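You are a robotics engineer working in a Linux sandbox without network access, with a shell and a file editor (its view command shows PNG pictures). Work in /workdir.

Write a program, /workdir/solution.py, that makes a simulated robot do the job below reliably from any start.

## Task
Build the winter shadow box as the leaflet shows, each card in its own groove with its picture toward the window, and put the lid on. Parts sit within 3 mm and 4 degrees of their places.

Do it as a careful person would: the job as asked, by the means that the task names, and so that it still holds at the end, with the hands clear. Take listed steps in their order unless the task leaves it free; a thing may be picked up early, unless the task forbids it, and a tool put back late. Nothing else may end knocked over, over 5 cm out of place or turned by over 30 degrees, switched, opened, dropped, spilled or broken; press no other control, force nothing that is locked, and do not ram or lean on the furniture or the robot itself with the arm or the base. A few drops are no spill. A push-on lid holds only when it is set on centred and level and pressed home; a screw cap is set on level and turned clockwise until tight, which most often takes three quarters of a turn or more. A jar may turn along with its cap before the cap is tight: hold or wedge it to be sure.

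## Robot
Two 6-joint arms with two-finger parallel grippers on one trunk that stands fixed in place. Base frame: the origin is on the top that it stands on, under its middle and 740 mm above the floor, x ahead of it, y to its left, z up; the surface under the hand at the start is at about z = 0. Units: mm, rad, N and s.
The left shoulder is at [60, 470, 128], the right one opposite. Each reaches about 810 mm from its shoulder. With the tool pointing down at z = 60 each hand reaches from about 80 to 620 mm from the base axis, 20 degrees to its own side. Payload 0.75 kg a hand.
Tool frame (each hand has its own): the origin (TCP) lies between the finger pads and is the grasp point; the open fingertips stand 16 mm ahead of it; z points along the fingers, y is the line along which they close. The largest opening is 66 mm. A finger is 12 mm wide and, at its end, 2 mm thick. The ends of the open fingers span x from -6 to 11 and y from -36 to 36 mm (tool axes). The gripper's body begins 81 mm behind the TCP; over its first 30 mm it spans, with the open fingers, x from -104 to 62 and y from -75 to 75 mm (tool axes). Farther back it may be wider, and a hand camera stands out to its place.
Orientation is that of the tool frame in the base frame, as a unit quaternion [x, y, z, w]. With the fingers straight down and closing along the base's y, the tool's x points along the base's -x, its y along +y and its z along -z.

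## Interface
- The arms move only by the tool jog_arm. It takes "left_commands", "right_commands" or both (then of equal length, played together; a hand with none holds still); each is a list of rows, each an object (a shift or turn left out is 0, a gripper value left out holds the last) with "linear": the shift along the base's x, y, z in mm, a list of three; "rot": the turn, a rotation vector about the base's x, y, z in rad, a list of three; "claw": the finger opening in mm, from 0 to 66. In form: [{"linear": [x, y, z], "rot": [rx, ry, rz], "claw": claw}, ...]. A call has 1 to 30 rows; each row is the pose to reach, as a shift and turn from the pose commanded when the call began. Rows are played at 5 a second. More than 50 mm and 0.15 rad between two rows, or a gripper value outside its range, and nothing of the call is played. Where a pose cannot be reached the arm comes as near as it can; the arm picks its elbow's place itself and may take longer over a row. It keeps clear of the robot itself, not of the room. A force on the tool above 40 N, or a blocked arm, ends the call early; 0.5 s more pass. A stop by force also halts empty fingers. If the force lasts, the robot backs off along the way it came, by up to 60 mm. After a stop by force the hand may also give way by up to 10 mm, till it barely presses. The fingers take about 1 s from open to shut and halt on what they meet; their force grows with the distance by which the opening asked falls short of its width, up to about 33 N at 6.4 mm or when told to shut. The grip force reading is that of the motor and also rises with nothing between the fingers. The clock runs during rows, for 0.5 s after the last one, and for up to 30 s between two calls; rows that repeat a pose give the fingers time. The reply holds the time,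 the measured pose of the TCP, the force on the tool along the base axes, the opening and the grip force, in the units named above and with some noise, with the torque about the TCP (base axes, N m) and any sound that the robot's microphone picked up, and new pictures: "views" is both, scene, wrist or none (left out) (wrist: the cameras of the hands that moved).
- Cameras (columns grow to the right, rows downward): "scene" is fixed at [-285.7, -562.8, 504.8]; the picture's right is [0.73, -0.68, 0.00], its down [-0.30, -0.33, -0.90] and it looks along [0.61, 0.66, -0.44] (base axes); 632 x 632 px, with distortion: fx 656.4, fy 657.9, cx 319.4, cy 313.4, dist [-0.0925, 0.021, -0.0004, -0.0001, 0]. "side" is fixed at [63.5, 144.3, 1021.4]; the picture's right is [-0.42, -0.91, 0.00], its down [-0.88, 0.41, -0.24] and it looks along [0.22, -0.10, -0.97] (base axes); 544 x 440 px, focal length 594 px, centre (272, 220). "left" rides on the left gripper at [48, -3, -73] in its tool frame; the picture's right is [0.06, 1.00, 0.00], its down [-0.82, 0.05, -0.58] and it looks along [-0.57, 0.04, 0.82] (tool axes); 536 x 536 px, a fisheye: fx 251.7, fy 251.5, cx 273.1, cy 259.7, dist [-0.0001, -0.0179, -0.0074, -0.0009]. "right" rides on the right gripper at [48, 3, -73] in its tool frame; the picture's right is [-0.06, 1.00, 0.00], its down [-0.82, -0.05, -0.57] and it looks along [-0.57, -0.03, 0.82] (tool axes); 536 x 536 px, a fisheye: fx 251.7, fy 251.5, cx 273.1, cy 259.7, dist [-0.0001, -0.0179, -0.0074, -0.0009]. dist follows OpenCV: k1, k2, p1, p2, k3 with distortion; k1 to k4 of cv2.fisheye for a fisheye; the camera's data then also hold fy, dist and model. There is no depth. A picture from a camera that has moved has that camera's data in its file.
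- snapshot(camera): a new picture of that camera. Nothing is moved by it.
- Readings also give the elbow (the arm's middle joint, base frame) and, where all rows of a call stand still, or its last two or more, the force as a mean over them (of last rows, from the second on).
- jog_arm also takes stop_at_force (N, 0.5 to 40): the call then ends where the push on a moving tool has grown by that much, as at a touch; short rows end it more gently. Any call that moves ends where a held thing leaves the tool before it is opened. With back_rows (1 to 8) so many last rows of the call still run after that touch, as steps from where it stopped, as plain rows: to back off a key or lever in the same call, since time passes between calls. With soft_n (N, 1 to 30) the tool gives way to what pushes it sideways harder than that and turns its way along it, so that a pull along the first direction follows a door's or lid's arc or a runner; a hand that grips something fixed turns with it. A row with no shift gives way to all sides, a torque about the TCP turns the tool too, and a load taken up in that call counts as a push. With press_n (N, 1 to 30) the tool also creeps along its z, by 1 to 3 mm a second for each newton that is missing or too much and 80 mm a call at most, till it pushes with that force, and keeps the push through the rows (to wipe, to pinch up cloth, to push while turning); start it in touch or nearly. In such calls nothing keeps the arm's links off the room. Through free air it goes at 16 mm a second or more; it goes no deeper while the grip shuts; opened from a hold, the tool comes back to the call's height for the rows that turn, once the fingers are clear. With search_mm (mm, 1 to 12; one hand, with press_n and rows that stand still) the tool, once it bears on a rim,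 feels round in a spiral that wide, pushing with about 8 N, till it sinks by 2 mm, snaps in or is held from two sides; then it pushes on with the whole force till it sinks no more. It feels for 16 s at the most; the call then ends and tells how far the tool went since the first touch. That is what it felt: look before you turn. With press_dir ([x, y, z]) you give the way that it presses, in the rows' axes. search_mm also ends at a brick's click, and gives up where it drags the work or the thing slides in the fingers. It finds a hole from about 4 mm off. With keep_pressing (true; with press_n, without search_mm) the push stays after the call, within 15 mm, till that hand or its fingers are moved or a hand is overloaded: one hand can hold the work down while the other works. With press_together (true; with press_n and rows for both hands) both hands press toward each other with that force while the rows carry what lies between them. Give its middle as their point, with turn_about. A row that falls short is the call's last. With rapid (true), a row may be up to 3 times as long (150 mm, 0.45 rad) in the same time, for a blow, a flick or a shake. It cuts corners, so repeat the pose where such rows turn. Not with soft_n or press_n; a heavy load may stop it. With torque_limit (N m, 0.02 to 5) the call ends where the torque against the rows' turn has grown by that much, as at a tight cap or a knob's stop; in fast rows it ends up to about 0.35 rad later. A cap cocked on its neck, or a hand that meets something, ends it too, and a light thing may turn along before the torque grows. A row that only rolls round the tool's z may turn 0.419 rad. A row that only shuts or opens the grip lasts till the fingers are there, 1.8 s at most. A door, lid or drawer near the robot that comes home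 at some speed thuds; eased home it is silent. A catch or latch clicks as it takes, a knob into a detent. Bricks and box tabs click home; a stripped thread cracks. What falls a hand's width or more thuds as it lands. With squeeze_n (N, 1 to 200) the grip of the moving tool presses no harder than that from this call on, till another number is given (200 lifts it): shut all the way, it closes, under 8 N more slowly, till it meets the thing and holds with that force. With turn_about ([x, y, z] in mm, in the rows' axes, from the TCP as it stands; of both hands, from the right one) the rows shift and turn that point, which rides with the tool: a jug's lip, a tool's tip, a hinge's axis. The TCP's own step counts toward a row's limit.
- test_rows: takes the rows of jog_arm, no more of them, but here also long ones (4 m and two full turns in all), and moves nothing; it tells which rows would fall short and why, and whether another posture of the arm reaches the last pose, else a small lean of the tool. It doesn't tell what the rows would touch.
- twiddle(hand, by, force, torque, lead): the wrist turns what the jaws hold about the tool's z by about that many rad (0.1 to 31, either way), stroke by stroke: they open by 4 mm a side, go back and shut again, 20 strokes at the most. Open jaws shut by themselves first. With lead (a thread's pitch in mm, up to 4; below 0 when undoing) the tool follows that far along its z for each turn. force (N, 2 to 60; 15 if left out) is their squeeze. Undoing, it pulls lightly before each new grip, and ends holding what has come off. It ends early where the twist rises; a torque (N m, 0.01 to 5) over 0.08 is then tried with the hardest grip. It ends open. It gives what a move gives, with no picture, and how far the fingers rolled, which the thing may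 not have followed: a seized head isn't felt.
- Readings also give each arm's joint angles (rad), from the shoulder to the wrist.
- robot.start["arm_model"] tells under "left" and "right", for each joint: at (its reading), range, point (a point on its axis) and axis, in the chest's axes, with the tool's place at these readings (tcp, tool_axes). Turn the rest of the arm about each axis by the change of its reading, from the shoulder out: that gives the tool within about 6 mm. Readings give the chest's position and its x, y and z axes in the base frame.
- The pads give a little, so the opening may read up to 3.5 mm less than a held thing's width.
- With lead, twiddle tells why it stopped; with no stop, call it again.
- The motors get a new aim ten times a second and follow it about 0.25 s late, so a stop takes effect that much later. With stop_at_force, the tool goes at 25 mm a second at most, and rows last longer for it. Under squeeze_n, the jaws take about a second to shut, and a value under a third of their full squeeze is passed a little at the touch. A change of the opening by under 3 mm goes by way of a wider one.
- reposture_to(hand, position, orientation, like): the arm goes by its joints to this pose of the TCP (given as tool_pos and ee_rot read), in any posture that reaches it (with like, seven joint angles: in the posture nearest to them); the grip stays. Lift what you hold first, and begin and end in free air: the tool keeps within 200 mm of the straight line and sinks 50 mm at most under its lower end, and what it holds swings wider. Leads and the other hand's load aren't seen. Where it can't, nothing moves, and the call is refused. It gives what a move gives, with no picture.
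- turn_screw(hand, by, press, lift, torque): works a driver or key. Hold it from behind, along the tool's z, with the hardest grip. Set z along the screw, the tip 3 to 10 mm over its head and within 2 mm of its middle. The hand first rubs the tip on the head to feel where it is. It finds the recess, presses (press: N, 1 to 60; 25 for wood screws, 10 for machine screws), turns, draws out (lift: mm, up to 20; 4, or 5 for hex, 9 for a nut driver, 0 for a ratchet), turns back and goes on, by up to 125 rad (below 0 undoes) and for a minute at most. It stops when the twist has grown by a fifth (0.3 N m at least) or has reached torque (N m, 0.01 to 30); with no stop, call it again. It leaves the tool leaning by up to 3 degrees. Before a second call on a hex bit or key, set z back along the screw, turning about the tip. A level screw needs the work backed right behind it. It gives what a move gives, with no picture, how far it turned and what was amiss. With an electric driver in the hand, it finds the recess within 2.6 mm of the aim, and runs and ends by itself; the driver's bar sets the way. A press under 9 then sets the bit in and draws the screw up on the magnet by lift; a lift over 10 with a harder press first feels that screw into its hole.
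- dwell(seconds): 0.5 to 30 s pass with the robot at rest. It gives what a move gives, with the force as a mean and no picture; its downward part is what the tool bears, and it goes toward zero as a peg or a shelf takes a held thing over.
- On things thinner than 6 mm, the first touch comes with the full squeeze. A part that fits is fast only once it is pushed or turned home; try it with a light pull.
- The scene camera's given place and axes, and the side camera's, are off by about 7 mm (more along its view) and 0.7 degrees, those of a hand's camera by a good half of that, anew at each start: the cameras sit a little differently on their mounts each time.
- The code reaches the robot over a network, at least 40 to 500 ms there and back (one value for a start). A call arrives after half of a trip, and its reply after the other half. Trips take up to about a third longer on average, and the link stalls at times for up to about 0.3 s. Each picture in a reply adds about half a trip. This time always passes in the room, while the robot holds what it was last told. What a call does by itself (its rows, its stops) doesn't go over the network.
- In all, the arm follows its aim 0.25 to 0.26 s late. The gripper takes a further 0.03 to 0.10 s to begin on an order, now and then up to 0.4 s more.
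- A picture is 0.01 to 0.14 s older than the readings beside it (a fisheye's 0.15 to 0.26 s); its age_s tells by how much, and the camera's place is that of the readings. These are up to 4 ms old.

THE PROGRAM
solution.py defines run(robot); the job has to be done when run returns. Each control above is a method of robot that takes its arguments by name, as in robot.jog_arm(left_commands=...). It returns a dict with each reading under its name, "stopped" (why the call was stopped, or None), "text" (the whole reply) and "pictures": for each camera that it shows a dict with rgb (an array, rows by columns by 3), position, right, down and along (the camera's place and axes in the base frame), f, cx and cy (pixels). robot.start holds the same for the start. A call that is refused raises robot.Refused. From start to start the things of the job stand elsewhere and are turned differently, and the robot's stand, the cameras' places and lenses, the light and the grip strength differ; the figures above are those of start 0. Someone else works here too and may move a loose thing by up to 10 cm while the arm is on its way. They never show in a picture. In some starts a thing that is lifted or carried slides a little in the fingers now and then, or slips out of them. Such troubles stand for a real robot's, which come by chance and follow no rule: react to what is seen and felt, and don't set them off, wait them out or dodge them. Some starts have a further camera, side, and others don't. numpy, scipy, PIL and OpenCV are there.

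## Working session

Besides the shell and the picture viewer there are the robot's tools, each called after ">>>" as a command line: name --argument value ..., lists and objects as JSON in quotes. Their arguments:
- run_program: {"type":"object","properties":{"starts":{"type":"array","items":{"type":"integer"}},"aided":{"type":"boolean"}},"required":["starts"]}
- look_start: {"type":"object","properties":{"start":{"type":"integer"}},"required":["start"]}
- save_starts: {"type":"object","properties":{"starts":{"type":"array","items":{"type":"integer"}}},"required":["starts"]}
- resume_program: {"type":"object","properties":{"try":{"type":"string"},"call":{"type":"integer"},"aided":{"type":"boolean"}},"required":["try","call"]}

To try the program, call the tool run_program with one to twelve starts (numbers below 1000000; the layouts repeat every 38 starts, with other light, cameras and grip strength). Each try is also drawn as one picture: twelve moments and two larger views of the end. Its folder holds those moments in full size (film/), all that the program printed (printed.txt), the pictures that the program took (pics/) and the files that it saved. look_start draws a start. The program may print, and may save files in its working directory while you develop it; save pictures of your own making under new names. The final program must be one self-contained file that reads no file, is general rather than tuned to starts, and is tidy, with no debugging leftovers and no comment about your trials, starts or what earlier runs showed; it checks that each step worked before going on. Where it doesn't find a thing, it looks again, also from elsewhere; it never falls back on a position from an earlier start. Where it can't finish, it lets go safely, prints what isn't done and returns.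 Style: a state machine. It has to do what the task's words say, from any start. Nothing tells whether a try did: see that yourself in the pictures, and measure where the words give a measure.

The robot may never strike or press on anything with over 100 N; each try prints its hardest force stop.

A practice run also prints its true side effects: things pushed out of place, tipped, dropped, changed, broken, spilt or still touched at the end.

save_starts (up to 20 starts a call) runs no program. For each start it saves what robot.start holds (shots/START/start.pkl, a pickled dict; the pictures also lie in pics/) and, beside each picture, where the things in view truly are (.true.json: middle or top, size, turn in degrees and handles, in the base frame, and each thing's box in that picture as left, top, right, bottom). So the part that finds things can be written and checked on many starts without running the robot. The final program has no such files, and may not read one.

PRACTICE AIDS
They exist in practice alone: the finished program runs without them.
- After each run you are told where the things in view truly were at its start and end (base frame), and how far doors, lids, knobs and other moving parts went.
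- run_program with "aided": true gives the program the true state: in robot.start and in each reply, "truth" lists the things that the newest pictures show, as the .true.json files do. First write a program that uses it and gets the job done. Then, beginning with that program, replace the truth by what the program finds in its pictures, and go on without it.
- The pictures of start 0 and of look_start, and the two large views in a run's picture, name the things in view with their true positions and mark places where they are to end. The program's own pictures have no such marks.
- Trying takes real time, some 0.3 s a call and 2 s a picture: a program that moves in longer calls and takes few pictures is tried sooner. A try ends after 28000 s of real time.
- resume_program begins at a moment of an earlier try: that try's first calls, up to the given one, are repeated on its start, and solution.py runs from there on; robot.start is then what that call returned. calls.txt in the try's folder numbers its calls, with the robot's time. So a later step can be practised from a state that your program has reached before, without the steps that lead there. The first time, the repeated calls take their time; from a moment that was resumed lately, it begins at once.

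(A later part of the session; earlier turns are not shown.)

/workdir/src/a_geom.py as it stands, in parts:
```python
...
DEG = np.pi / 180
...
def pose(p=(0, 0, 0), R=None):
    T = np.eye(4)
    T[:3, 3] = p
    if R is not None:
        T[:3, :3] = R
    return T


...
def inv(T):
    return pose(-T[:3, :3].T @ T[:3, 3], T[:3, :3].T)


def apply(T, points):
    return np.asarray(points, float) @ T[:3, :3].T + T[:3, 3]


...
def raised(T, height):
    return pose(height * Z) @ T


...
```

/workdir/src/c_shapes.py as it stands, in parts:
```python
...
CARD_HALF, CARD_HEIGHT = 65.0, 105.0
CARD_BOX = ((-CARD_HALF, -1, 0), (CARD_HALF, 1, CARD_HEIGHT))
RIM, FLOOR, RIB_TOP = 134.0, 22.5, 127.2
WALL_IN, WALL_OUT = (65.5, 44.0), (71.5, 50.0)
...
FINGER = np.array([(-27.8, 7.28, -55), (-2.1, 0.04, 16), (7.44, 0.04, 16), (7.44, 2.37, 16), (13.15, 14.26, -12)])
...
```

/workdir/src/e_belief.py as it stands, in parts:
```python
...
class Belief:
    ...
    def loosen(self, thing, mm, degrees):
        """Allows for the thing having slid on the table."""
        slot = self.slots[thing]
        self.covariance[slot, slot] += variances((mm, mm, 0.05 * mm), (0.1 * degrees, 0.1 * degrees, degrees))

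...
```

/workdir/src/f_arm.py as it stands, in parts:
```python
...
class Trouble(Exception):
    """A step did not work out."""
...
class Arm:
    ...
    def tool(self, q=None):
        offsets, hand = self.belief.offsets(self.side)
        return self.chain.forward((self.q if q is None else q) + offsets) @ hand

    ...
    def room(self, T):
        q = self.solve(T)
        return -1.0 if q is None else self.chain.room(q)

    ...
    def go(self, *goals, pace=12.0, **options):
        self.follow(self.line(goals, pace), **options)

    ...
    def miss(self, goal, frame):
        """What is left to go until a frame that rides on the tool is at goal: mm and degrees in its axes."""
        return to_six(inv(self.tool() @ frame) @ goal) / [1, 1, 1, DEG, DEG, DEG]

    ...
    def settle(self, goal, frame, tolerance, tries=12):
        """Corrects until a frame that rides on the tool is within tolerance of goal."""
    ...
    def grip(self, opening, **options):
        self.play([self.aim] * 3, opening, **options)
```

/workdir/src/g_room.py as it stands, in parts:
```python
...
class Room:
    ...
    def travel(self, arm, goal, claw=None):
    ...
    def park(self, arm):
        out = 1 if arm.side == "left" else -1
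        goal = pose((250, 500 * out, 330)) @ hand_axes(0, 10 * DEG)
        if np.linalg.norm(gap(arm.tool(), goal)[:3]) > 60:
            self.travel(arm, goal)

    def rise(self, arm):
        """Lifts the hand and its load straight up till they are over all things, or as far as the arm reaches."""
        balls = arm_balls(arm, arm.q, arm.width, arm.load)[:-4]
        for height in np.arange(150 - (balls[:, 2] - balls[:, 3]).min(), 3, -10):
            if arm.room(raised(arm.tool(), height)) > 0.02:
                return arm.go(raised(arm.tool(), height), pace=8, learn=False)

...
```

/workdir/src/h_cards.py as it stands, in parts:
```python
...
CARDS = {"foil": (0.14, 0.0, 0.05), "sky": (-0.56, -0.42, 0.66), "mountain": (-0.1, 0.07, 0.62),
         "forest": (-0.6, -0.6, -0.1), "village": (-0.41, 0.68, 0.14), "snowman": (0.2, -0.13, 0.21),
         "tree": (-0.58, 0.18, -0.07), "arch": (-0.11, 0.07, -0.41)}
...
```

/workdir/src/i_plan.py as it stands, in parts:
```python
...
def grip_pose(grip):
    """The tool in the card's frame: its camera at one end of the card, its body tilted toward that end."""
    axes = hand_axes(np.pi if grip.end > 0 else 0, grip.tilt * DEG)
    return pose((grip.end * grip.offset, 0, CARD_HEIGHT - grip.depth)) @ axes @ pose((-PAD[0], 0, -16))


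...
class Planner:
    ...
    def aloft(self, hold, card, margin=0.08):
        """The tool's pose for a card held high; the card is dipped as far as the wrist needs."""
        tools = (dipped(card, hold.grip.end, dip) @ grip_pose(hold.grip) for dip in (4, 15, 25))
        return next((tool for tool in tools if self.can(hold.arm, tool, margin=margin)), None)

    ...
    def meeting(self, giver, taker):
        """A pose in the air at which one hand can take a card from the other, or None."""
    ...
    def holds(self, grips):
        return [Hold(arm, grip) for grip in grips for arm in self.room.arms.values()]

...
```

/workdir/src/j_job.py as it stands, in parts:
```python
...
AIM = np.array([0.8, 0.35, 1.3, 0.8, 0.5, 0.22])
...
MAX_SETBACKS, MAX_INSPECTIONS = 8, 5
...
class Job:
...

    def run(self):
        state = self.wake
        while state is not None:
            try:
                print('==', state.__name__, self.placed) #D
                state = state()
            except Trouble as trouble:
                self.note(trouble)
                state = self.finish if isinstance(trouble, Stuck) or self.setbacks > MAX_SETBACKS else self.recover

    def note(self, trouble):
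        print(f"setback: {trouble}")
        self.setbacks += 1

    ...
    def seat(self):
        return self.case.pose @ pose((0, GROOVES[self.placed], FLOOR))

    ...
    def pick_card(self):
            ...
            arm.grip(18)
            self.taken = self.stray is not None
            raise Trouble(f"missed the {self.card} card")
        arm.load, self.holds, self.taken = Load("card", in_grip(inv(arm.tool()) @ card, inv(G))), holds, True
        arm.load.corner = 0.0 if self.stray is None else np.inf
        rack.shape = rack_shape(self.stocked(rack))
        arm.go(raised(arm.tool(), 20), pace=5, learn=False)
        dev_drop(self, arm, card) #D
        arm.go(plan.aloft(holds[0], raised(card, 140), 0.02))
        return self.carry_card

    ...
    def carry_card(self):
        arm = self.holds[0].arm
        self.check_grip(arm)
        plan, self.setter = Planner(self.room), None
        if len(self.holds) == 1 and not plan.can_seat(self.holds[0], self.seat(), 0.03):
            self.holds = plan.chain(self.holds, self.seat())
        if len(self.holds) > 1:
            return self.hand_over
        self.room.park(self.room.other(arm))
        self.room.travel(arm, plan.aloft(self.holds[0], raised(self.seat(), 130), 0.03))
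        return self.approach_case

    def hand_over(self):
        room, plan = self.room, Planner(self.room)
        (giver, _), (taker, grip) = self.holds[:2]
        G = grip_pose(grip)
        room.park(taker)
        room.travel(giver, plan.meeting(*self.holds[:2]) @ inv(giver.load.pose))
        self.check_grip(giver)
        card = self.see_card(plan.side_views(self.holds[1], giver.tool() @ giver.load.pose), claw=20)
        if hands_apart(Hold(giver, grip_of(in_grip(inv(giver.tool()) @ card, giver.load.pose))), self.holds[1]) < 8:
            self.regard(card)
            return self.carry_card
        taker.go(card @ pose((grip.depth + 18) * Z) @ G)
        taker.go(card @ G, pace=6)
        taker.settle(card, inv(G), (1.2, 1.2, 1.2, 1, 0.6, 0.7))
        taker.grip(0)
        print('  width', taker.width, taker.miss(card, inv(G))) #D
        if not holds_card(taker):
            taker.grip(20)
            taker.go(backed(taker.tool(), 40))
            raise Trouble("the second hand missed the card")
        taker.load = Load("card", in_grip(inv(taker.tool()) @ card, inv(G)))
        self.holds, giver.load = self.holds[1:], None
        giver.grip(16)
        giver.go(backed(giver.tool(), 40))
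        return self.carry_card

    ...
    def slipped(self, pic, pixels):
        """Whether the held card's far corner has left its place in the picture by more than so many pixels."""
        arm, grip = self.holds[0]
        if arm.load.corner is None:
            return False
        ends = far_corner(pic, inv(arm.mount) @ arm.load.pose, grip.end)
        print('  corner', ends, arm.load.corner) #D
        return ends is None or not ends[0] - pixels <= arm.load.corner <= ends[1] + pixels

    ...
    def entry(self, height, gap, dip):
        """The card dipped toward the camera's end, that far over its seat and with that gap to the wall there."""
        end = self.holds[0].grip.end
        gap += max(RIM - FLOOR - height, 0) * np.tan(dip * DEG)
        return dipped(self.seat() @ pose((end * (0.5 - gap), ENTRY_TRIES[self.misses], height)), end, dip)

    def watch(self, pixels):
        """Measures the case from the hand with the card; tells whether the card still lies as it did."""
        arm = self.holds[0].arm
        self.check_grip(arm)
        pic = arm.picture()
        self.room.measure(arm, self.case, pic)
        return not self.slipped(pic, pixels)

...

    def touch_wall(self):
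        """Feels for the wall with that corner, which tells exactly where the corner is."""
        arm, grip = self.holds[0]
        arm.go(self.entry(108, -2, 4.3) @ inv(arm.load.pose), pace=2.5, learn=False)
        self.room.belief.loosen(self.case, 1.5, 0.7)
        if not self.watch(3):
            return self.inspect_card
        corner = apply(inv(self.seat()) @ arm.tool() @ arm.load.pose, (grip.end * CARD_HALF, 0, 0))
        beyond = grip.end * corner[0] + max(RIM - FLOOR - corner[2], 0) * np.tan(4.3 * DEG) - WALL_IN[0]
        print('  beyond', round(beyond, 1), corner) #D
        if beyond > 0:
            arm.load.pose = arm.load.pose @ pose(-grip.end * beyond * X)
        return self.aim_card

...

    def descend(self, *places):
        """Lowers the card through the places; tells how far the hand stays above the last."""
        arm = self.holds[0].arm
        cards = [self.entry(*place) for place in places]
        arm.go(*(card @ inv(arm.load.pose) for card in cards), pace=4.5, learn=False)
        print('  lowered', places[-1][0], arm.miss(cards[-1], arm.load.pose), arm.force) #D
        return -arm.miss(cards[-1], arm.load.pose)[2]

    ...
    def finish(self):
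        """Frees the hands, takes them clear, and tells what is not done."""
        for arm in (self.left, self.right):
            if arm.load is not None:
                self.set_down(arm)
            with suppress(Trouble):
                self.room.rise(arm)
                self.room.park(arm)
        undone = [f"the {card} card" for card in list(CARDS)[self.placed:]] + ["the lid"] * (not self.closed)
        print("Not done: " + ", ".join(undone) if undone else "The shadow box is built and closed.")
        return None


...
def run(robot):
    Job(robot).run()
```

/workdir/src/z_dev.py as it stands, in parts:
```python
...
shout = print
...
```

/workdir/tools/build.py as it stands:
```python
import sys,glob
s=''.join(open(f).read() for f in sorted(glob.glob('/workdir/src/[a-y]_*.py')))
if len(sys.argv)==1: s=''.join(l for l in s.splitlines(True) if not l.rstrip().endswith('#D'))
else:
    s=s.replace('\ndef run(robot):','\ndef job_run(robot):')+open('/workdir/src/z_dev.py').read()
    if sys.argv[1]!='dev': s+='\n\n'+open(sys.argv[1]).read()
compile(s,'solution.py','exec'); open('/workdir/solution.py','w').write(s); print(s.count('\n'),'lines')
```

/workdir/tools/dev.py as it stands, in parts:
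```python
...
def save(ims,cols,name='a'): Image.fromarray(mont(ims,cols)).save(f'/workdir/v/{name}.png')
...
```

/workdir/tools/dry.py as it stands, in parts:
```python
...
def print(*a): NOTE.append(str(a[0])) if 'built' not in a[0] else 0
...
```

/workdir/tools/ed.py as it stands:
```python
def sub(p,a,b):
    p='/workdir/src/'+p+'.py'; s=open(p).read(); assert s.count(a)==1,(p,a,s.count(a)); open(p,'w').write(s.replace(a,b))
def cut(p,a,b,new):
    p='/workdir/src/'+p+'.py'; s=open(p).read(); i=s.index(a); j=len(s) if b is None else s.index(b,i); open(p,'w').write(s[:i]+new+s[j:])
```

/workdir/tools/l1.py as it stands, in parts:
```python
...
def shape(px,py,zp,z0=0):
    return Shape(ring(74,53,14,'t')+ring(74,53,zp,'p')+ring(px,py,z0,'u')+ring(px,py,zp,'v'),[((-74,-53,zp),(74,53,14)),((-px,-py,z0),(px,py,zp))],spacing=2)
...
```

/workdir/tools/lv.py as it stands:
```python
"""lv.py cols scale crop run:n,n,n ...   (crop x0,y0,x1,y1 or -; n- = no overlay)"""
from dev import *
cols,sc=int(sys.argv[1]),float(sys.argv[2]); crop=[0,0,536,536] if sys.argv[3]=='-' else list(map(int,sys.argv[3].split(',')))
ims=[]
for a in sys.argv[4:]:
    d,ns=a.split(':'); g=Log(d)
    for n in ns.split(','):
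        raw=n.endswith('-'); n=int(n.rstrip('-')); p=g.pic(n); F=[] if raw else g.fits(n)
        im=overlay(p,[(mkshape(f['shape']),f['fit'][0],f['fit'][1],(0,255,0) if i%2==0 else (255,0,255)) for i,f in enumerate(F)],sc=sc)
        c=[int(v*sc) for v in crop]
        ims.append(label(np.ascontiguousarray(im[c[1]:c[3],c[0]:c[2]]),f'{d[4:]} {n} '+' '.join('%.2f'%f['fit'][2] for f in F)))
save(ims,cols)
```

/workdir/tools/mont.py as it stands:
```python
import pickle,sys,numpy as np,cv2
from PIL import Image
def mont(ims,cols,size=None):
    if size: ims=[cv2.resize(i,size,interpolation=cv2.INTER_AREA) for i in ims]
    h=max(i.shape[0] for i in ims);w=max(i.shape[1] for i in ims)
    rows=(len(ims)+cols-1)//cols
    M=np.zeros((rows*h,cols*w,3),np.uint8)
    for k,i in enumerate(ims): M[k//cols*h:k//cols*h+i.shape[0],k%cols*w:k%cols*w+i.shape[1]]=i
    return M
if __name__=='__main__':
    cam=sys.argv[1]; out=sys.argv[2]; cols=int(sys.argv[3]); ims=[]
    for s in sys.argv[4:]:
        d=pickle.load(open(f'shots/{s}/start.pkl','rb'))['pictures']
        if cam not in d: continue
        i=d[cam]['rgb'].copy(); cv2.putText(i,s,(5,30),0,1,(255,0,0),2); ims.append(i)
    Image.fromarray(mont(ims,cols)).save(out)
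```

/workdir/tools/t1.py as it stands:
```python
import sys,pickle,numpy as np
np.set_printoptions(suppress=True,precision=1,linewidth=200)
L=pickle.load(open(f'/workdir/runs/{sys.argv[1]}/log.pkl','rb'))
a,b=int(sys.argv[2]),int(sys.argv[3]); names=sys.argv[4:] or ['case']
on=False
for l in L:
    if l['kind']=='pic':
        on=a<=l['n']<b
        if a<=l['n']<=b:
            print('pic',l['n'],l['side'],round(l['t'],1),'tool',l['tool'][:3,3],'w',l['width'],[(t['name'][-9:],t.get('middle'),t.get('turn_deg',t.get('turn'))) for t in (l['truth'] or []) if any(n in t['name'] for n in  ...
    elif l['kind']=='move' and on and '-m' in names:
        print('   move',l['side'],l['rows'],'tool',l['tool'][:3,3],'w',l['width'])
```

View /workdir/v/a.png

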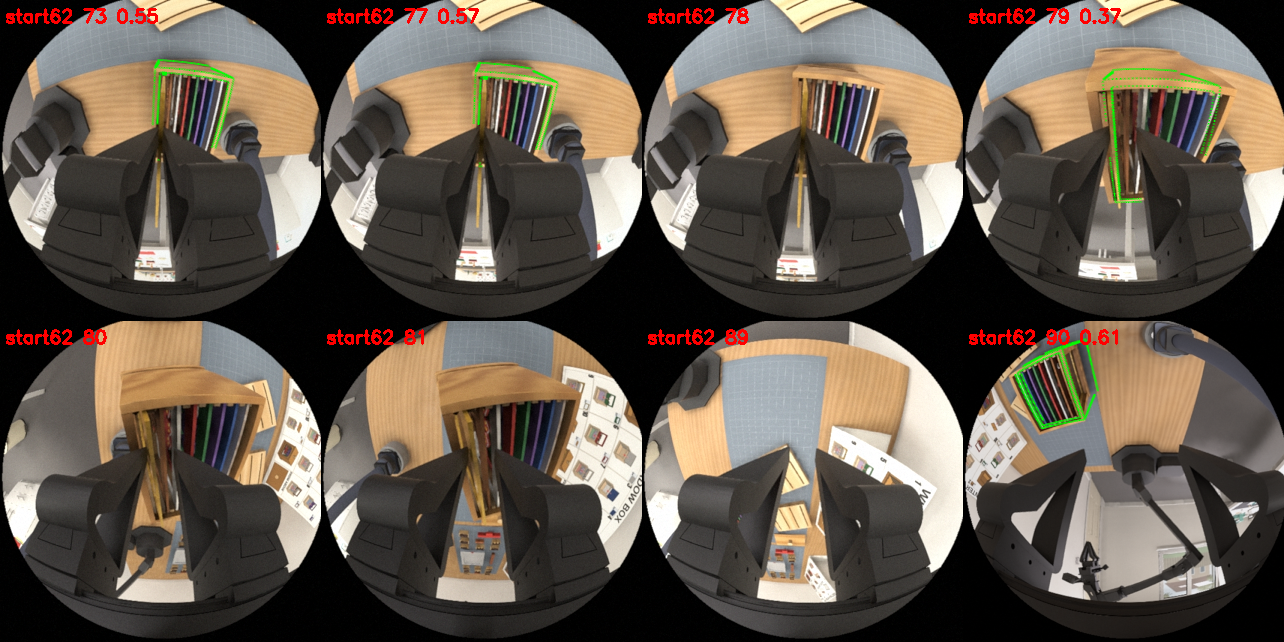

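```bash
cd /workdir/tools && python3 - <<'EOF'
import pickle
L=pickle.load(open('/workdir/runs/024_start62/log.pkl','rb'))
p=[l for l in L if l['kind']=='pic'][79]
print(p['truth'][0])
EOF
```

```text
{'name': 'shadow box case', 'centre': [103.0, 152.0, 83.0], 'size': [148.0, 106.0, 134.0], 'yaw': 176.0, 'tilt': 14, 'foot_top_z': [-4.0, 170.0]}
```

```bash
cd /workdir/tools && cat dev.py | head -40; cat > t2.py <<'EOF'
import sys,pickle,glob,numpy as np,re
sys.path.insert(0,'/workdir/tools')
from dev import *
np.set_printoptions(suppress=True,precision=1,linewidth=200)
rows=[]
for d in sorted(glob.glob('/workdir/runs/02[34]_start*')):
    L=pickle.load(open(d+'/log.pkl','rb')); last=None; prev=None; out=[]
    for l in L:
        if l['kind']=='pic': last=l
        if l['kind']=='move':
            if prev is not None and prev['width']<3 and 3.5<l['width']<6.5 and last is not None and last['state']['things'][0][0] is not None:
                C=last['state']['things'][0][0]
                tips=apply(inv(C)@l['tool'],[(-2.1,0,16),(7.44,0,16)])
                out.append((tips[:,2].min()-134, tips[:,1].mean()))
            prev=l
    print(d[-11:],' '.join('%5.1f'%o[0] for o in out),'| y',' '.join('%4.1f'%(o[1]-38.5+11*k) for k,o in enumerate(out)))
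EOF
python3 t2.py
```

```text
import sys,pickle,glob,json,time
import numpy as np
from PIL import Image
np.set_printoptions(suppress=True,precision=2,linewidth=220)
for f in sorted(glob.glob('/workdir/src/[a-y]_*.py')): exec(compile(open(f).read(),f,'exec'))
from mont import mont
def overlay(pic,items,sc=2,img=None,mask=None):
    if img is None: img=cv2.resize(pic.rgb,None,fx=sc,fy=sc,interpolation=cv2.INTER_CUBIC)
    for shape,T,modes,*c in items:
        v=sight(pic,shape,T,np.zeros(len(shape.mode_spread)) if modes is None else modes)
        for u in (v.uv+.5)*sc-.5: cv2.circle(img,tuple(np.round(u*16).astype(int)),10 if sc>1 else 4,c[0] if c else (0,255,0),-1,cv2.LINE_AA,4)
    return img
def save(ims,cols,name='a'): Image.fromarray(mont(ims,cols)).save(f'/workdir/v/{name}.png')
def label(i,t): cv2.putText(i,str(t),(5,22),0,0.6,(255,0,0),2); return i
def shot(s): return pickle.load(open(f'/workdir/shots/{s}/start.pkl','rb'))
def layout(s):
    th={}
    for f in glob.glob(f'/workdir/shots/{s}/pics/*.true.json'):
        for t in json.load(open(f))['things']: th[t['name']]=t
    return th
def tpose(t): return standing(*t['centre'][:2],t['yaw']*DEG)
def sup(f): return ' '.join(f'{k}:{a:.0f}/{b:.0f}' for k,(a,b) in sorted(f.support.items()))
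class Log:
    def __init__(s,d):
        s.L=pickle.load(open(glob.glob(f'/workdir/runs/{d}/log.pkl')[0],'rb')); s.pics={l['n']:l for l in s.L if l['kind']=='pic'}
    def pic(s,n,mask=True):
        l=s.pics[n]; p=Picture(dict(l['data'],rgb=cv2.imdecode(l['png'],1)))
        if mask: p.leave_out([apply(inv(l['mount']),c) for c in gripper_outlines(l['width'])])
        return p
    def fits(s,n): return [l for l in s.L if l['kind']=='fit' and l['n']==n]
def mkshape(d):
    sh=Shape.__new__(Shape); sh.facing=0*d['points']; sh.__dict__.update(d); return sh
def dev_fit(*a): pass
class Stub:
    class Refused(Exception): pass
def rebuild(g,n):
    """Room as it was when picture n was taken"""
    s=[l for l in g.L if l['kind']=='start'][0]; rb=Stub(); rb.start=dict(s['start'],pictures=s['pictures'])
    r=Room(rb); st=g.pics[n]['state']; al=[r.case,*r.racks,r.lid]; b=r.belief
    b.covariance=st['cov'].copy(); b.errors={k:v.copy() for k,v in st['errors'].items()}; b.slots={(al[k] if isinstance(k,int) else k):v for k,v in st['slots'].items()}
023_start14  -4.1 -13.9 -13.6 -16.0 -16.2 -15.2 -16.2  -2.8 | y -0.5  0.5 -0.3  0.7 -0.7  0.4 -0.6  1.0
023_start38  -2.5 -13.4 -13.9 -13.5 -15.2 -12.7 -11.7  -1.2 | y -0.6  0.2  0.1 -0.1  0.2 -0.2 -0.0  1.1
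023_start39  -3.0 -14.1 -14.8 -14.8 -14.5 -12.9 -12.4  -1.4 | y -0.2  0.7  0.0 -1.0 -0.4  0.3  0.3 -0.5
023_start41  -1.9 -11.2 -13.4 -14.0 -12.7 -15.7  -4.5 | y  0.8 -0.6 -0.4  0.5 -0.0  1.4 -10.6
023_start42  -5.3 -20.5 -16.4 -15.8 -15.9 -15.2 -15.8 | y -1.0 -0.1 -1.5 -1.8 -0.8 -1.5 -1.5
023_start45  -3.4 -11.6 -15.1 -17.5 -15.7 -17.2 -17.3  -1.8 | y  0.1 -1.0  0.1 -0.0  1.0 -0.8 -0.2 -0.7
023_start46  -1.9 -13.1 -14.8 -15.1 -14.6 -15.7 -13.9  -1.7 | y -0.0 -0.2 -1.0  0.0 -2.0 -0.5  0.1 -1.2
023_start48  -3.9 -15.2 -12.9 -13.1 -12.6 -15.1 -10.5  -1.4 | y  1.5 -0.6 -0.3  0.4  1.6  1.5  0.5  0.2
023_start50  -2.0 -16.4 -15.3 -16.7 -15.4 -17.2 -14.0  -3.5 | y  0.2 -0.6 -0.1  0.4 -0.3  0.4  0.2  1.1
023_start52  -4.3 -14.6 -16.4 -14.0 -15.3 -12.0 -15.7  -4.2 | y -0.5 -0.8  0.6 -0.9 -1.0 -0.2  0.0  1.4
023_start53  -1.7 -13.3 -16.0 -16.2 -14.3 -19.0 -14.1 | y  1.1 -0.6  0.1  1.4 -0.1  1.0 -0.7
023_start54  -3.4 -14.4 -15.8 -13.9 -15.9 -13.2 -15.1  -2.8 | y -1.3  0.7  0.2 -0.5 -0.2 -0.3  0.1  0.0
024_start55  -2.1 -13.9 -13.9 -14.7 -14.4 -13.0 -15.2  -4.2 | y  0.5  0.7  0.5  0.1 -0.3  0.3  0.4  0.4
024_start56  -2.3 -14.0 -16.6 -13.2 -15.5 -12.3 -17.3   0.7 | y -0.7  0.2 -0.4 -1.0 -0.1  0.1 -0.3  0.3
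024_start57  -3.1 -14.2 -15.7 -13.6 -16.3 -16.5 -16.2  -5.0 | y -1.0  0.6  0.6 -1.4 -0.3 -1.6 -0.7  0.4
024_start58  -1.3 -18.4 -14.4 -15.1 -13.7 -13.2 -12.8  -1.2 | y -0.6  0.0 -0.5 -0.5  0.4  0.5 -0.8  0.5
024_start59  -3.7 -15.0 -15.6 -18.7 -14.6 -15.1 -16.1  -3.1 | y -0.0  0.3  0.3  0.5 -0.1  0.2 -0.1  0.3
024_start60  -1.2 -15.1 -11.3 -14.6 -13.0 -16.4 -20.3  -1.6 | y  1.0  1.1  0.9 -0.8  0.2 -0.6  0.0 -0.3
024_start61  -3.5 -16.6 -13.8 -14.1 -13.3 -13.1 -13.3  -2.5 | y -0.5  0.1  0.1 -0.1  0.6  0.7  0.3  0.4
024_start62  -2.9 -15.8 -15.6 -15.1 -16.9 -15.7 -17.2  -5.3 | y -0.6  0.6  0.5 -0.7  0.5 -1.2  0.2 -1.5
024_start63  -3.9 -16.9 -16.9 -14.1 -16.7 -17.8  -3.9 | y -0.5 -0.6 -0.7 -0.8 -1.5 -1.1 -10.8
024_start64  -2.3 -14.1 -14.5 -12.6 -16.1 -17.3 -15.1  -4.0 | y -1.5  0.0  0.5 -1.2  0.3  0.2 -0.1  0.6
024_start65  -3.2 -15.3 -14.1 -21.2 -14.0 -15.3 -16.8  -4.0 | y -0.4 -0.7 -1.4 -1.0 -0.7 -1.6 -0.3  0.4
024_start66  -4.2 -13.5 -15.5 -14.7 -16.1 -15.2 -15.5  -4.2 | y  0.1  0.6  0.2 -0.2  0.7  0.5 -0.5  0.4
```

```bash
cd /workdir && awk '/== pick_lid/{f=1} f' runs/024_start58/trace.txt; echo; grep -n "case" runs/024_start60/trace.txt | awk '{print $2,$(NF-3),$(NF-2),$(NF-1),$NF}' | head -12 | tr '\n' ';'; cd tools; sed -i "s/t.get('middle'),t.get('turn_deg',t.get('turn'))/t['centre'],t['yaw'],t.get('tilt')/" t1.py; python3 t1.py 024_start60 0 140 case | awk -F'box case' '{if($2!=p)print; p=$2}' | cut -c1-150
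```

```text
== pick_lid 8
  lid right 30 case
  pic88 r case 0.84 miss [-0.24  0.21 -0.23 -0.36 -0.12 -0.18] sur 2 at [304.6 111.8  -0.3] 11.2 
  pic89 r lid 0.88 miss [-0.08  0.54  0.78 -0.21 -0.08 -0.01] sur 1 at [ 391.9 -262.5   -0.4] 88.0 
  pic90 r lid 0.81 miss [-0.36  0.79  0.5  -0.24  0.12 -0.09] sur 2 at [ 391.8 -262.6   -0.2] 87.9 
  width 22.7
== carry_lid 8
  load fit 0.75
  lid in hand [-0.12 -0.21  0.21 -0.22  0.26  0.05]
== seat_lid 8
  load fit 0.67
  lid in hand [-0.06  0.04 -0.22  0.32 -0.37  0.05]
  aim [1 1] [-0.32  0.01 -0.73  0.2   0.29  0.02]
  down [ 2.04 -0.75  2.74  0.11 -0.34 -0.05] [-11.2 -23.5  -6.8]
  down [-1.02 -0.92 -5.33 -0.2   0.42  0.03] [ 9.5 24.7  4.1]
== press_lid 8
  load fit 0.71
  lid in hand [-0.18 -0.38  0.38 -0.73  0.77  0.02]
  pressed [3.76 5.04 3.57 4.85] [ 7.3 22.6  4.3]
setback: the lid does not go into the case
== recover 8
== choose 8
== carry_lid 8
  load fit 0.71
  lid in hand [-0.13 -0.23  0.14 -0.16 -0.12 -0.1 ]
== lay_lid 8
== choose 8
== pick_lid 8
  lid right 30 case
  pic95 r case 0.83 miss [ 1.93  2.24 -0.48 -0.15 -0.1  -0.36] sur 1 at [305.8 113.9  -0.4] 10.8 
  pic96 r lid 0.88 miss [ 0.46 -0.13 -0.17  0.04  0.14 -0.5 ] sur 0 at [ 392.9 -261.7    0. ] 87.9 
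  pic97 r lid 0.83 miss [-0.39  0.05  0.37 -0.11  0.08  0.02] sur 1 at [ 393.1 -261.9    0.3] 88.0 
  width 0.0
setback: missed the lid's knob
== recover 8
== choose 8
== pick_lid 8
  lid right 30 case
  pic98 r case 0.78 miss [ 0.09 -0.03 -0.15 -0.15 -0.12  0.06] sur 1 at [305.9 113.8  -0.4] 10.8 
  pic99 r lid 0.51 miss [ 9.59  6.92 -0.13  0.16  0.11  1.3 ] sur 1 at [ 386.4 -252.2    0.2] 89.3 
  no lid: 0.71 moved 106
setback: the lid is not where it was
== recover 8
== choose 8
== find 8
  pic101 r lid 0.88 miss [ 0.07 -0.    0.3   0.    0.12 -0.  ] sur 0 at [ 341.6 -196.2   -0.4] 88.3 
  pic102 r lid 0.90 miss [ 0.17  0.37  0.1  -0.25  0.11 -0.09] sur 0 at [ 341.4 -196.1   -0.3] 88.3 
== choose 8
== pick_lid 8
  lid right 30 case
  pic103 r case 0.77 miss [-0.09 -0.02 -0.1   0.02 -0.06  0.03] sur 0 at [306.  113.8  -0.5] 10.8 
  pic104 r lid 0.89 miss [ 0.22  0.    0.24 -0.19 -0.14  0.11] sur 1 at [ 341.3 -196.    -0.3] 88.3 
  pic105 r lid 0.85 miss [-0.43 -0.    0.28 -0.15  0.14  0.09] sur 1 at [ 341.4 -196.3   -0.2] 88.3 
  width 22.9
== carry_lid 8
  load fit 0.74
  lid in hand [ 0.13  0.07  0.01 -0.1   0.23  0.02]
== seat_lid 8
  load fit 0.65
  lid in hand [ 0.23 -0.27  0.1  -0.01  0.29  0.35]
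  aim [ 1 -1] [ 0.62  0.07  0.65  0.02 -0.4   0.02]
  down [ 4.32 -3.34  0.31 -0.24 -0.33 -0.6 ] [ 6.3 20.   1.5]
  down [ 0.02 -0.09 -1.19 -0.08 -0.12  0.21] [ -4.5 -14.1  -3.3]
== press_lid 8
  load fit 0.7
  lid in hand [-0.77 -0.15 -0.25 -0.32  0.25 -0.3 ]
  pressed [-0.78 -0.14 -0.49  0.15] [ 6.6 20.8  3.9]
== choose 8
== check_lid 8
  pic109 r lid 0.69 miss [-0.28  0.67 -0.36  0.05 -0.12 -0.67] sur 0 at [305.7 114.4 127.3] 10.1 
  lid on case [-0.39  0.25 -0.71 -0.07]
== finish 8
The shadow box is built and closed.

pic2 [277.2 94.3 -0.5] 7.8;pic3 [276.7 92.5 -0.5] 6.9;pic12 [275.5 91.8 -1.1] 6.8;pic13 [276.7 91.2 -1.1] 6.8;pic16 92.6 -1. ] -173.0;approach_case 35:== approach_case 0 35:== approach_case 0;pic20 [277.4 92.5 -0.8] -173.1;pic21 [277.7 92.7 -0.7] -173.1;approach_case 44:== approach_case 0 44:== approach_case 0;pic23 [277.8 92.6 -0.7] -173.1;pic24 [277.7 92.7 -0.7] -173.1;pic25 [277.7 92.4 -0.7] -173.6;pic 0 left 1.7 tool [302.2 185.2 256.2] w 66.1 [(' box case', [272.0, 93.0, 67.0], -173.0, 0)]
pic 25 left 153.1 tool [246.9  52.  246.1] w 1.1 [(' box case', [272.0, 92.0, 67.0], -174.0, 0)]
pic 26 left 165.5 tool [245.4  51.4 244.7] w 1.1 [(' box case', [271.0, 90.0, 67.0], -176.0, 0)]
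pic 27 left 175.6 tool [242.   48.7 243.1] w 1.1 [(' box case', [269.0, 87.0, 67.0], -178.0, 0)]
pic 28 left 181.1 tool [238.3  46.7 244.2] w 1.1 [(' box case', [267.0, 84.0, 67.0], 179.0, 0)]
pic 29 right 191.7 tool [300.8 -52.8 280.2] w 66.1 [(' box case', [266.0, 80.0, 67.0], 178.0, 0)]
pic 33 left 208.5 tool [234.4  42.3 242. ] w 1.1 [(' box case', [265.0, 79.0, 67.0], 178.0, 0)]
pic 34 left 214.6 tool [232.9  43.2 242.9] w 1.1 [(' box case', [264.0, 78.0, 67.0], 176.0, 0)]
pic 35 left 222.4 tool [231.2  42.7 242.3] w 1.1 [(' box case', [263.0, 76.0, 67.0], 174.0, 0)]
pic 36 left 232.7 tool [227.3  41.1 242.8] w 1.1 [(' box case', [261.0, 74.0, 67.0], 173.0, 0)]
pic 54 left 380.0 tool [308.4  52.8 179.6] w 17.9 [(' box case', [262.0, 74.0, 67.0], 172.0, 0)]
pic 61 left 454.4 tool [318.7  60.6 238.1] w 1.4 [(' box case', [263.0, 75.0, 67.0], 171.0, 0)]
pic 102 right 777.4 tool [268.   76.5 159.3] w 22.4 [(' box case', [263.0, 76.0, 67.0], 171.0, 0)]
pic 103 right 789.1 tool [251.4  27.2 242.5] w 44.2 [(' box case', [263.0, 75.0, 67.0], 171.0, 0)]
```

```bash
cd /workdir && sed -n 26,95p runs/024_start60/trace.txt | cut -c1-130; cd tools; python3 lv.py 4 1.0 130,60,430,360 024_start60:21,22,24,25,27,30,33,36
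```

```text
  pic16 r case 0.86 miss [ 5.4  -6.8  -2.26  0.43  0.02  0.75] sur 2 at [278.6  92.6  -1. ] -173.0 
  pic17 r rack 0.69 miss [-0.82 -0.96  0.9  -0.21 -0.1  -0.06] sur 1 at [ 220.5 -100.7   -0. ] -85.4 [ 2.   2.   2.3 -0.6]
== choose 0
== pick_card 0
   foil [('left', 1, 10, 25, 14)]
  pic18 l rack 0.67 miss [-0.97  1.45  0.64 -0.32  0.21 -0.01] sur 2 at [275.7 310.8   0.4] -56.3 [-2.1 -3.  -4.3 -0.8]
  pic19 l rack 0.64 miss [-0.22 -0.12  0.49  0.1  -0.24  0.12] sur 3 at [275.9 311.    0.6] -56.3 [-1.7 -2.1 -1.8 -2.7]
  width 1.1 [-0.87 -0.15 -0.95  0.01  0.27  0.12]
== carry_card 0
== approach_case 0
  pic20 l case 0.81 miss [ 0.01 -0.09  0.54 -0.12  0.16 -0.1 ] sur 1 at [277.4  92.5  -0.8] -173.1 
  corner [-6 -3] 0.0
== inspect_card 0
  pic21 r case 0.74 miss [-0.6  -2.78  2.29 -0.19  0.12 -0.33] sur 2 at [277.7  92.7  -0.7] -173.1 
  load fit 0.65
  in hand [-0.26  0.86 -4.21  0.25 -3.58 -0.08]
  grip [ 1.   13.33 25.97 10.34] corner [28 30]
== carry_card 0
== approach_case 0
  pic23 l case 0.76 miss [-0.05  0.19 -0.05  0.06  0.05  0.04] sur 0 at [277.8  92.6  -0.7] -173.1 
  pic24 l case 0.76 miss [ 0.11 -0.01  0.04 -0.03 -0.02 -0.09] sur 1 at [277.7  92.7  -0.7] -173.1 
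== touch_wall 0
  pic25 l case 0.75 miss [ 0.08  0.32  0.05  0.01  0.08 -0.46] sur 1 at [277.7  92.4  -0.7] -173.6 
  beyond -2.5 [ 62.94  -0.84 110.79]
== aim_card 0
  aim [ 2.33  1.52 -3.01 -0.15 -0.35 -0.63]
  pic26 l case 0.75 miss [ 1.68  2.33 -0.04  0.01 -0.03 -2.  ] sur 1 at [276.2  89.8  -0.7] -175.6 
  aim [ 2.71  2.08 -1.39 -0.48  0.1  -1.89]
  pic27 l case 0.76 miss [ 2.21  2.63  0.05 -0.04  0.02 -2.4 ] sur 1 at [274.3  87.1  -0.7] -178.0 
  aim [ 2.94  2.14  0.27  0.04 -0.01 -2.37]
  pic28 l case 0.76 miss [ 1.65  2.93  0.12  0.06  0.03 -2.37] sur 1 at [272.8  84.   -0.6] 179.6 
== enter_card 0
  lowered 92 [-3.47 -3.79 -6.2  -0.82  0.    0.45] [-3.8  1.7  9. ]
== back_out 0
== inspect_card 0
  pic29 r case 0.73 miss [ 1.68  2.74 -1.87 -0.19 -0.44 -0.86] sur 10 at [272.2  83.4  -1. ] 178.9 
  load fit 0.67
  in hand [-1.54 -0.74  2.36  0.19  3.73  0.04]
  grip [ 1.    9.58 27.37 10.91] corner [-9  1]
== carry_card 0
== approach_case 0
  pic31 l case 0.79 miss [ 0.67  2.99  0.41 -0.05  0.01 -0.47] sur 11 at [271.9  82.2  -0.9] 178.7 
  pic32 l case 0.75 miss [ 0.3   0.18  0.04 -0.12 -0.02 -0.04] sur 1 at [271.8  82.2  -0.9] 178.7 
== touch_wall 0
  pic33 l case 0.75 miss [ 0.3   0.95  0.21 -0.01  0.11 -0.58] sur 2 at [271.5  81.3  -0.9] 178.1 
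  beyond -1.8 [ 63.35   0.97 107.42]
== aim_card 0
  aim [ 1.63 -0.09  0.21  0.23 -0.44 -0.8 ]
  pic34 l case 0.75 miss [ 1.12  1.76 -0.05 -0.02 -0.01 -1.51] sur 1 at [270.3  79.6  -0.9] 176.6 
  aim [ 1.45  1.79 -0.59  0.12  0.   -1.72]
  pic35 l case 0.73 miss [ 1.59  2.39 -0.02  0.04 -0.02 -2.05] sur 1 at [268.5  77.2  -0.9] 174.6 
  aim [ 2.69  2.23  0.11  0.05 -0.04 -1.91]
  pic36 l case 0.76 miss [ 0.97  1.36  0.22 -0.    0.1  -1.33] sur 1 at [267.6  76.   -0.8] 173.2 
== enter_card 0
  lowered 92 [ 0.84 -1.21  0.12 -0.13 -0.12  0.01] [ 2.8 -2.9  6.4]
== lower_card 0
  lowered 70 [ 0.53 -1.24 -1.74 -0.54 -0.18 -0.28] [  5.2 -13.4   3.2]
  lowered 45 [ 0.47 -1.31 -0.33 -0.45 -0.13 -0.13] [ 3.6 -5.3  5.2]
  lowered 17.34392742293157 [ 0.27 -1.4   0.06 -0.36 -0.08 -0.11] [ 2.3 -3.   4.1]
== check_card 0
  pic38 l case 0.71 miss [ 0.17  0.73  0.44  0.06 -0.06 -0.28] sur 1 at [267.3  75.3  -0.7] 173.0 
  seated [-2  0]
== choose 1
== pick_card 1
   sky [('right', 1, 75, 57, 27), ('left', 1, 0, 32, 14)]
  pic39 r rack 0.67 miss [-0.13 -1.08  0.77 -0.3  -0.23 -0.07] sur 2 at [221.1 -99.9   0.2] -85.2 [ 5.6  2.8  0.1 -0.2]
  pic40 r rack 0.70 miss [ 1.21 -0.1   0.4   0.05 -0.68 -0.44] sur 6 at [ 220.8 -101.     0.8] -85.4 [ 2.4  1.5  1.3 -2.2]
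  pic41 r rack 0.71 miss [-0.87 -0.18 -0.97  0.14  0.1  -0.04] sur 7 at [ 220.6 -100.7    0.6] -85.4 [1.8 1.6 2.1 1.5]
  width 1.1 [ 1.21  0.87 -0.65 -0.03 -0.51  0.04]
== carry_card 1
```

View /workdir/v/a.png

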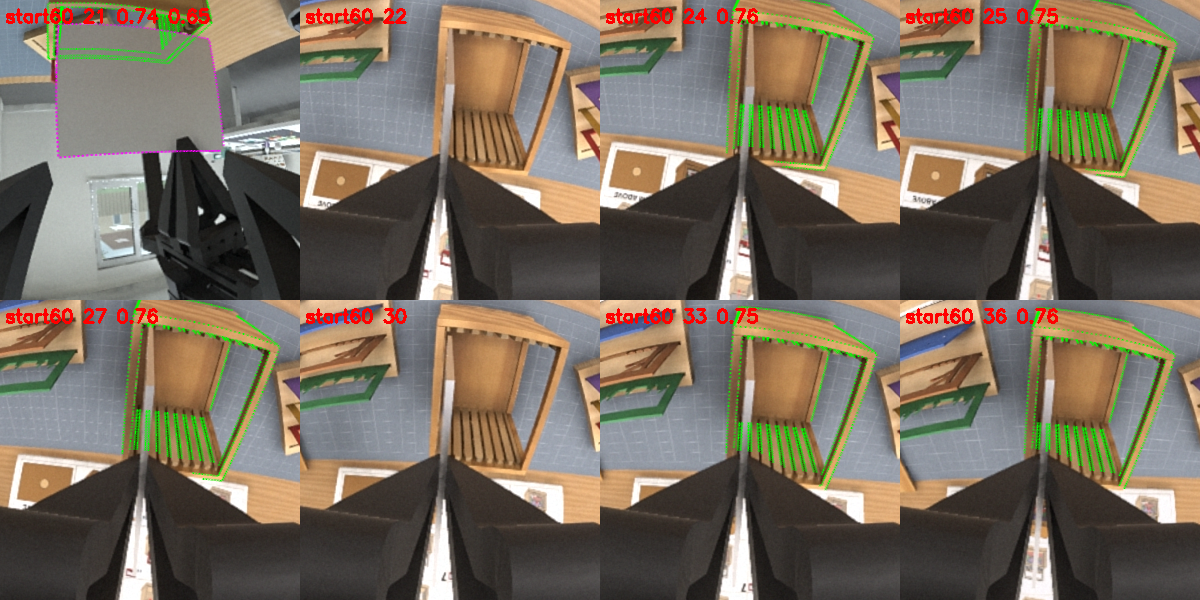

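```bash
cd /workdir && cp -r src src_old5 && cd tools && cat ed.py && python3 - <<'EOF'
from ed import *
cut('j_job','    def touch_wall(self):','    def descend(self','''    def watch_corner(self):
        """Like watch; a corner that seems to be in the wall, or has pushed it, is taken to be just at it."""
        (arm, grip), before = self.holds[0], self.seat()
        if not self.watch(3):
            return False
        corner = (grip.end * CARD_HALF, 0, 0)
        pushed = grip.end * apply(inv(before) @ self.seat(), corner)[0] - CARD_HALF
        x, _, z = apply(inv(self.seat()) @ arm.tool() @ arm.load.pose, corner)
        beyond = grip.end * x + max(RIM - FLOOR - z, 0) * np.tan(4.3 * DEG) - WALL_IN[0]
        print('  beyond', round(beyond, 1), 'pushed', round(pushed, 1)) #D
        if beyond > 0 or pushed > 1:
            arm.load.pose = arm.load.pose @ pose(-grip.end * beyond * X)
        return True

    def touch_wall(self):
        """Feels for the wall with that corner, which tells exactly where the corner is."""
        arm = self.holds[0].arm
        arm.go(self.entry(108, -2, 4.3) @ inv(arm.load.pose), pace=2.5, learn=False)
        self.room.belief.loosen(self.case, 1.5, 0.7)
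        return self.aim_card if self.watch_corner() else self.inspect_card

    def aim_card(self):
        """Lines the card up with both of its grooves."""
        arm = self.holds[0].arm
        for _ in range(3):
            aim = self.entry(108, 0.2, 4.3)
            print('  aim', arm.miss(aim, arm.load.pose)) #D
            if (np.abs(arm.miss(aim, arm.load.pose)) < 1.5 * AIM).all():
                break
            arm.settle(aim, arm.load.pose, AIM)
            if not self.watch_corner():
                return self.inspect_card
        return self.enter_card

''')
sub('j_job','''        arm, grip = self.holds[0]
        by_wall = self.placed in (0, len(CARDS) - 1)
        release = grip.depth + 5 + 0.15 * abs(grip.tilt) if by_wall else max(5, grip.depth - 7)
''','''        arm = self.holds[0].arm
        tips = FLOOR + apply(inv(arm.load.pose), FINGER[1:3])[:, 2].min()
        by_wall = self.placed in (0, len(CARDS) - 1)
        release = max(5, (RIM + 0.5 if by_wall else RIM - 13.5) - tips)
''')
EOF
cd .. && grep -n "def lower_card" -A16 src/j_job.py
```

```text
def sub(p,a,b):
    p='/workdir/src/'+p+'.py'; s=open(p).read(); assert s.count(a)==1,(p,a,s.count(a)); open(p,'w').write(s.replace(a,b))
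def cut(p,a,b,new):
    p='/workdir/src/'+p+'.py'; s=open(p).read(); i=s.index(a); j=len(s) if b is None else s.index(b,i); open(p,'w').write(s[:i]+new+s[j:])
386:    def lower_card(self):
387-        """Runs the card down its grooves as far as the fingers have room, and lets it slide home."""
388-        arm = self.holds[0].arm
389-        tips = FLOOR + apply(inv(arm.load.pose), FINGER[1:3])[:, 2].min()
390-        by_wall = self.placed in (0, len(CARDS) - 1)
391-        release = max(5, (RIM + 0.5 if by_wall else RIM - 13.5) - tips)
392-        for place in ((70, 0.1, 0.6), (45, 0.3, 0.3), (release, 0.5, 0)):
393-            if self.descend(place) > 9:
394-                return self.back_out
395-        arm.grip(4)
396-        self.room.belief.loosen(self.case, 1, 0.5)
397-        arm.load, self.holds = None, []
398-        arm.go(raised(arm.tool(), 40 - release), pace=6)
399-        return self.check_card
400-
401-    def check_card(self):
402-        """Looks along the card's top edge to see that it is down; pushes it down if that does not show."""
```

```bash
cd /workdir/tools && python3 - <<'EOF'
from ed import *
sub('j_job',"        if beyond > 0 or pushed > 1:","        if beyond > (-5 if pushed > 1 else 0):")
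sub('j_job',"arm.go(raised(arm.tool(), 40 - release), pace=6)","arm.go(raised(arm.tool(), RIM + 20 - tips - release), pace=6)")
cut('j_job','    def run(self):','    def note(self','''    def run(self):
        state = self.wake
        while state != self.finish:
            try:
                print('==', state.__name__, self.placed) #D
                state = state()
            except Exception as trouble:
                if not isinstance(trouble, Trouble): print(traceback.format_exc()); shout('EXC', traceback.format_exc()[-200:]) #D
                self.note(trouble)
                state = self.finish if isinstance(trouble, Stuck) or self.setbacks > MAX_SETBACKS else self.recover
        self.finish()

''')
sub('j_job','''"The shadow box is built and closed.")
        return None
''','''"The shadow box is built and closed.")
''')
sub('j_job','''        arm.go(plan.aloft(holds[0], raised(card, 140), 0.02))
''','''        clear = plan.aloft(holds[0], raised(card, 140), 0.02)
        if clear is None:
            room.rise(arm)
        else:
            arm.go(clear)
''')
sub('j_job','''        G = grip_pose(grip)
        room.park(taker)
        room.travel(giver, plan.meeting(*self.holds[:2]) @ inv(giver.load.pose))
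''','''        G, place = grip_pose(grip), plan.meeting(*self.holds[:2])
        if place is None:
            self.holds = self.holds[:1]
            raise Trouble("the hands cannot meet")
        room.park(taker)
        room.travel(giver, place @ inv(giver.load.pose))
''')
sub('c_shapes',"RIM, FLOOR, RIB_TOP = 134.0, 22.5, 127.2","RIM, FLOOR = 134.0, 22.5")
EOF
cd .. && grep -n RIB_TOP src/*.py; python3 - <<'EOF'
import glob,cv2,numpy as np,sys
sys.path.insert(0,'/workdir/tools')
from mont import mont
from PIL import Image
ims=[]
for s in (55,56,58,60,63,66):
    f=sorted(glob.glob(f'/workdir/runs/024_start{s}/film/*'))
    print(len(f),f[0],Image.open(f[0]).size)
EOF
ls shots | tr '\n' ' '
```

```text
12 /workdir/runs/024_start55/film/00_0s.png (640, 400)
12 /workdir/runs/024_start56/film/00_0s.png (640, 400)
12 /workdir/runs/024_start58/film/00_0s.png (640, 400)
12 /workdir/runs/024_start60/film/00_0s.png (640, 400)
12 /workdir/runs/024_start63/film/00_0s.png (640, 400)
12 /workdir/runs/024_start66/film/00_0s.png (640, 400)
0 1 10 11 12 13 14 15 16 17 18 19 2 20 21 22 23 24 25 26 27 28 29 3 30 31 32 33 34 35 36 37 4 5 6 7 8 9 
```

```bash
cd /workdir && python3 - <<'EOF'
import glob,cv2,numpy as np,sys,json
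sys.path.insert(0,'/workdir/tools')
from mont import mont
from PIL import Image
ims=[]
for s in range(38):
    for f in glob.glob(f'shots/{s}/pics/*scene*.true.json'):
        for t in json.load(open(f))['things']:
            if t['name']=='leaflet':
                k=[k for k in t if 'box' in k][0]; b=t[k]
                im=np.array(Image.open(f.replace('.true.json','.png')).convert('RGB'))
                c=im[max(int(b[1]),0):int(b[3]),max(int(b[0]),0):int(b[2])]
                if c.shape[0]>100 and c.shape[1]>150: ims.append((c.shape[0]*c.shape[1],s,cv2.resize(c,(420,330),interpolation=cv2.INTER_CUBIC)))
ims.sort(key=lambda i:-i[0]); print([(i[0],i[1]) for i in ims])
out=[]
for _,s,i in ims[:9]:
    cv2.putText(i,str(s),(5,22),0,0.7,(255,0,0),2); out.append(i)
Image.fromarray(mont(out,3)).save('v/a.png')
EOF
```

```text
[(73543, 16), (68620, 23), (66880, 27), (65790, 37), (65250, 5), (64962, 22), (59570, 36), (58512, 4), (58080, 8), (57600, 24), (56880, 31), (56462, 2), (54780, 0), (54755, 34), (53929, 13), (53536, 9), (52185, 3), (51816, 21), (51520, 20), (51493, 30), (49572, 15), (46784, 11), (46512, 1), (45999, 18), (44604, 32), (44075, 14), (36720, 29), (31816, 10), (30895, 25)]
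```

View /workdir/v/a.png

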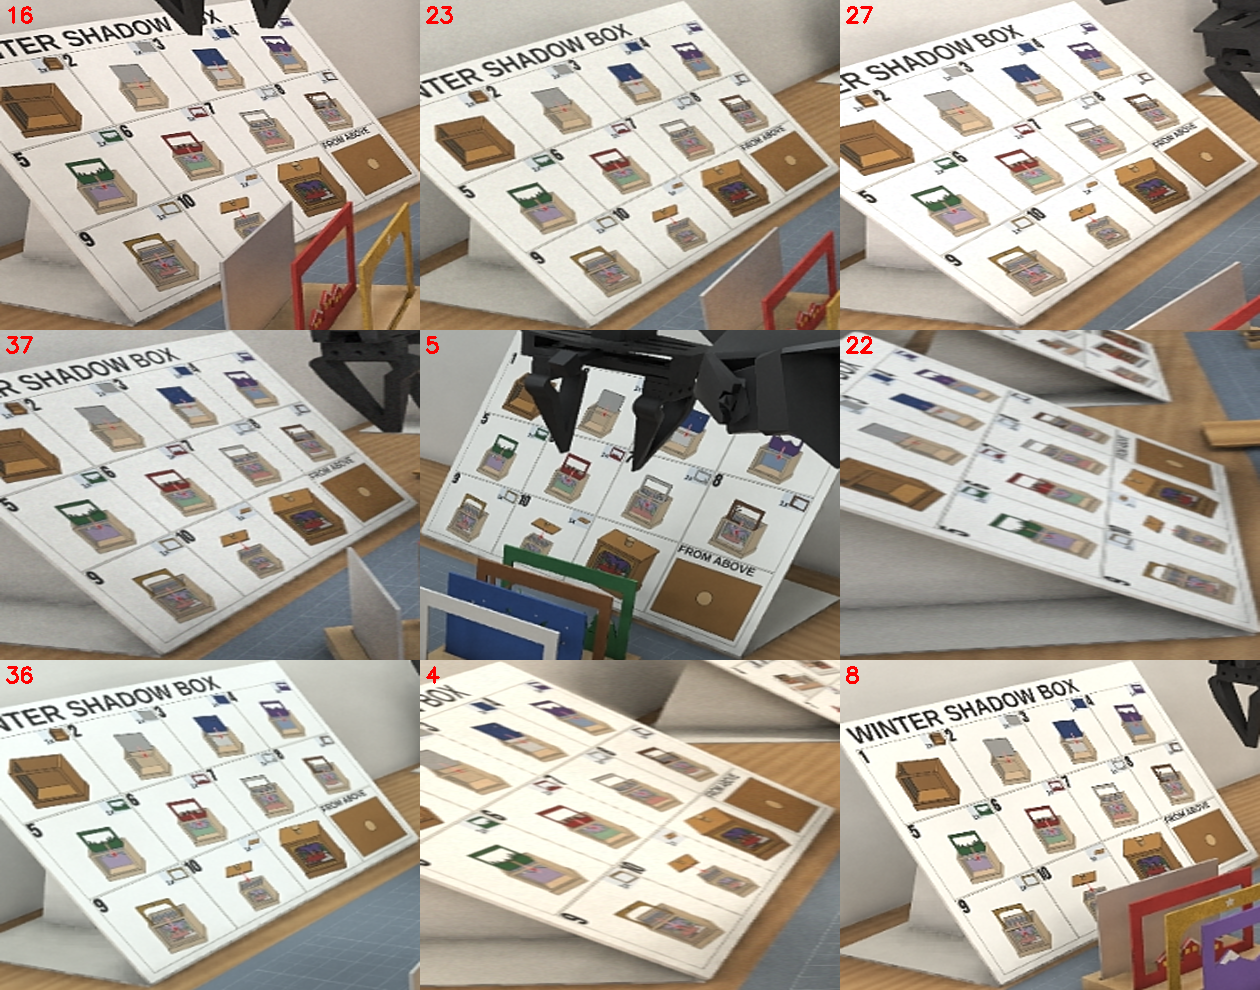

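```bash
cd /workdir && python3 tools/build.py dev && cd tools && timeout 500 python3 dry.py 1 22 24 2>&1 | tail -5
```

```text
2169 lines
22 HO lid:r30>case 3s
24 lid:r30>case 3s
```

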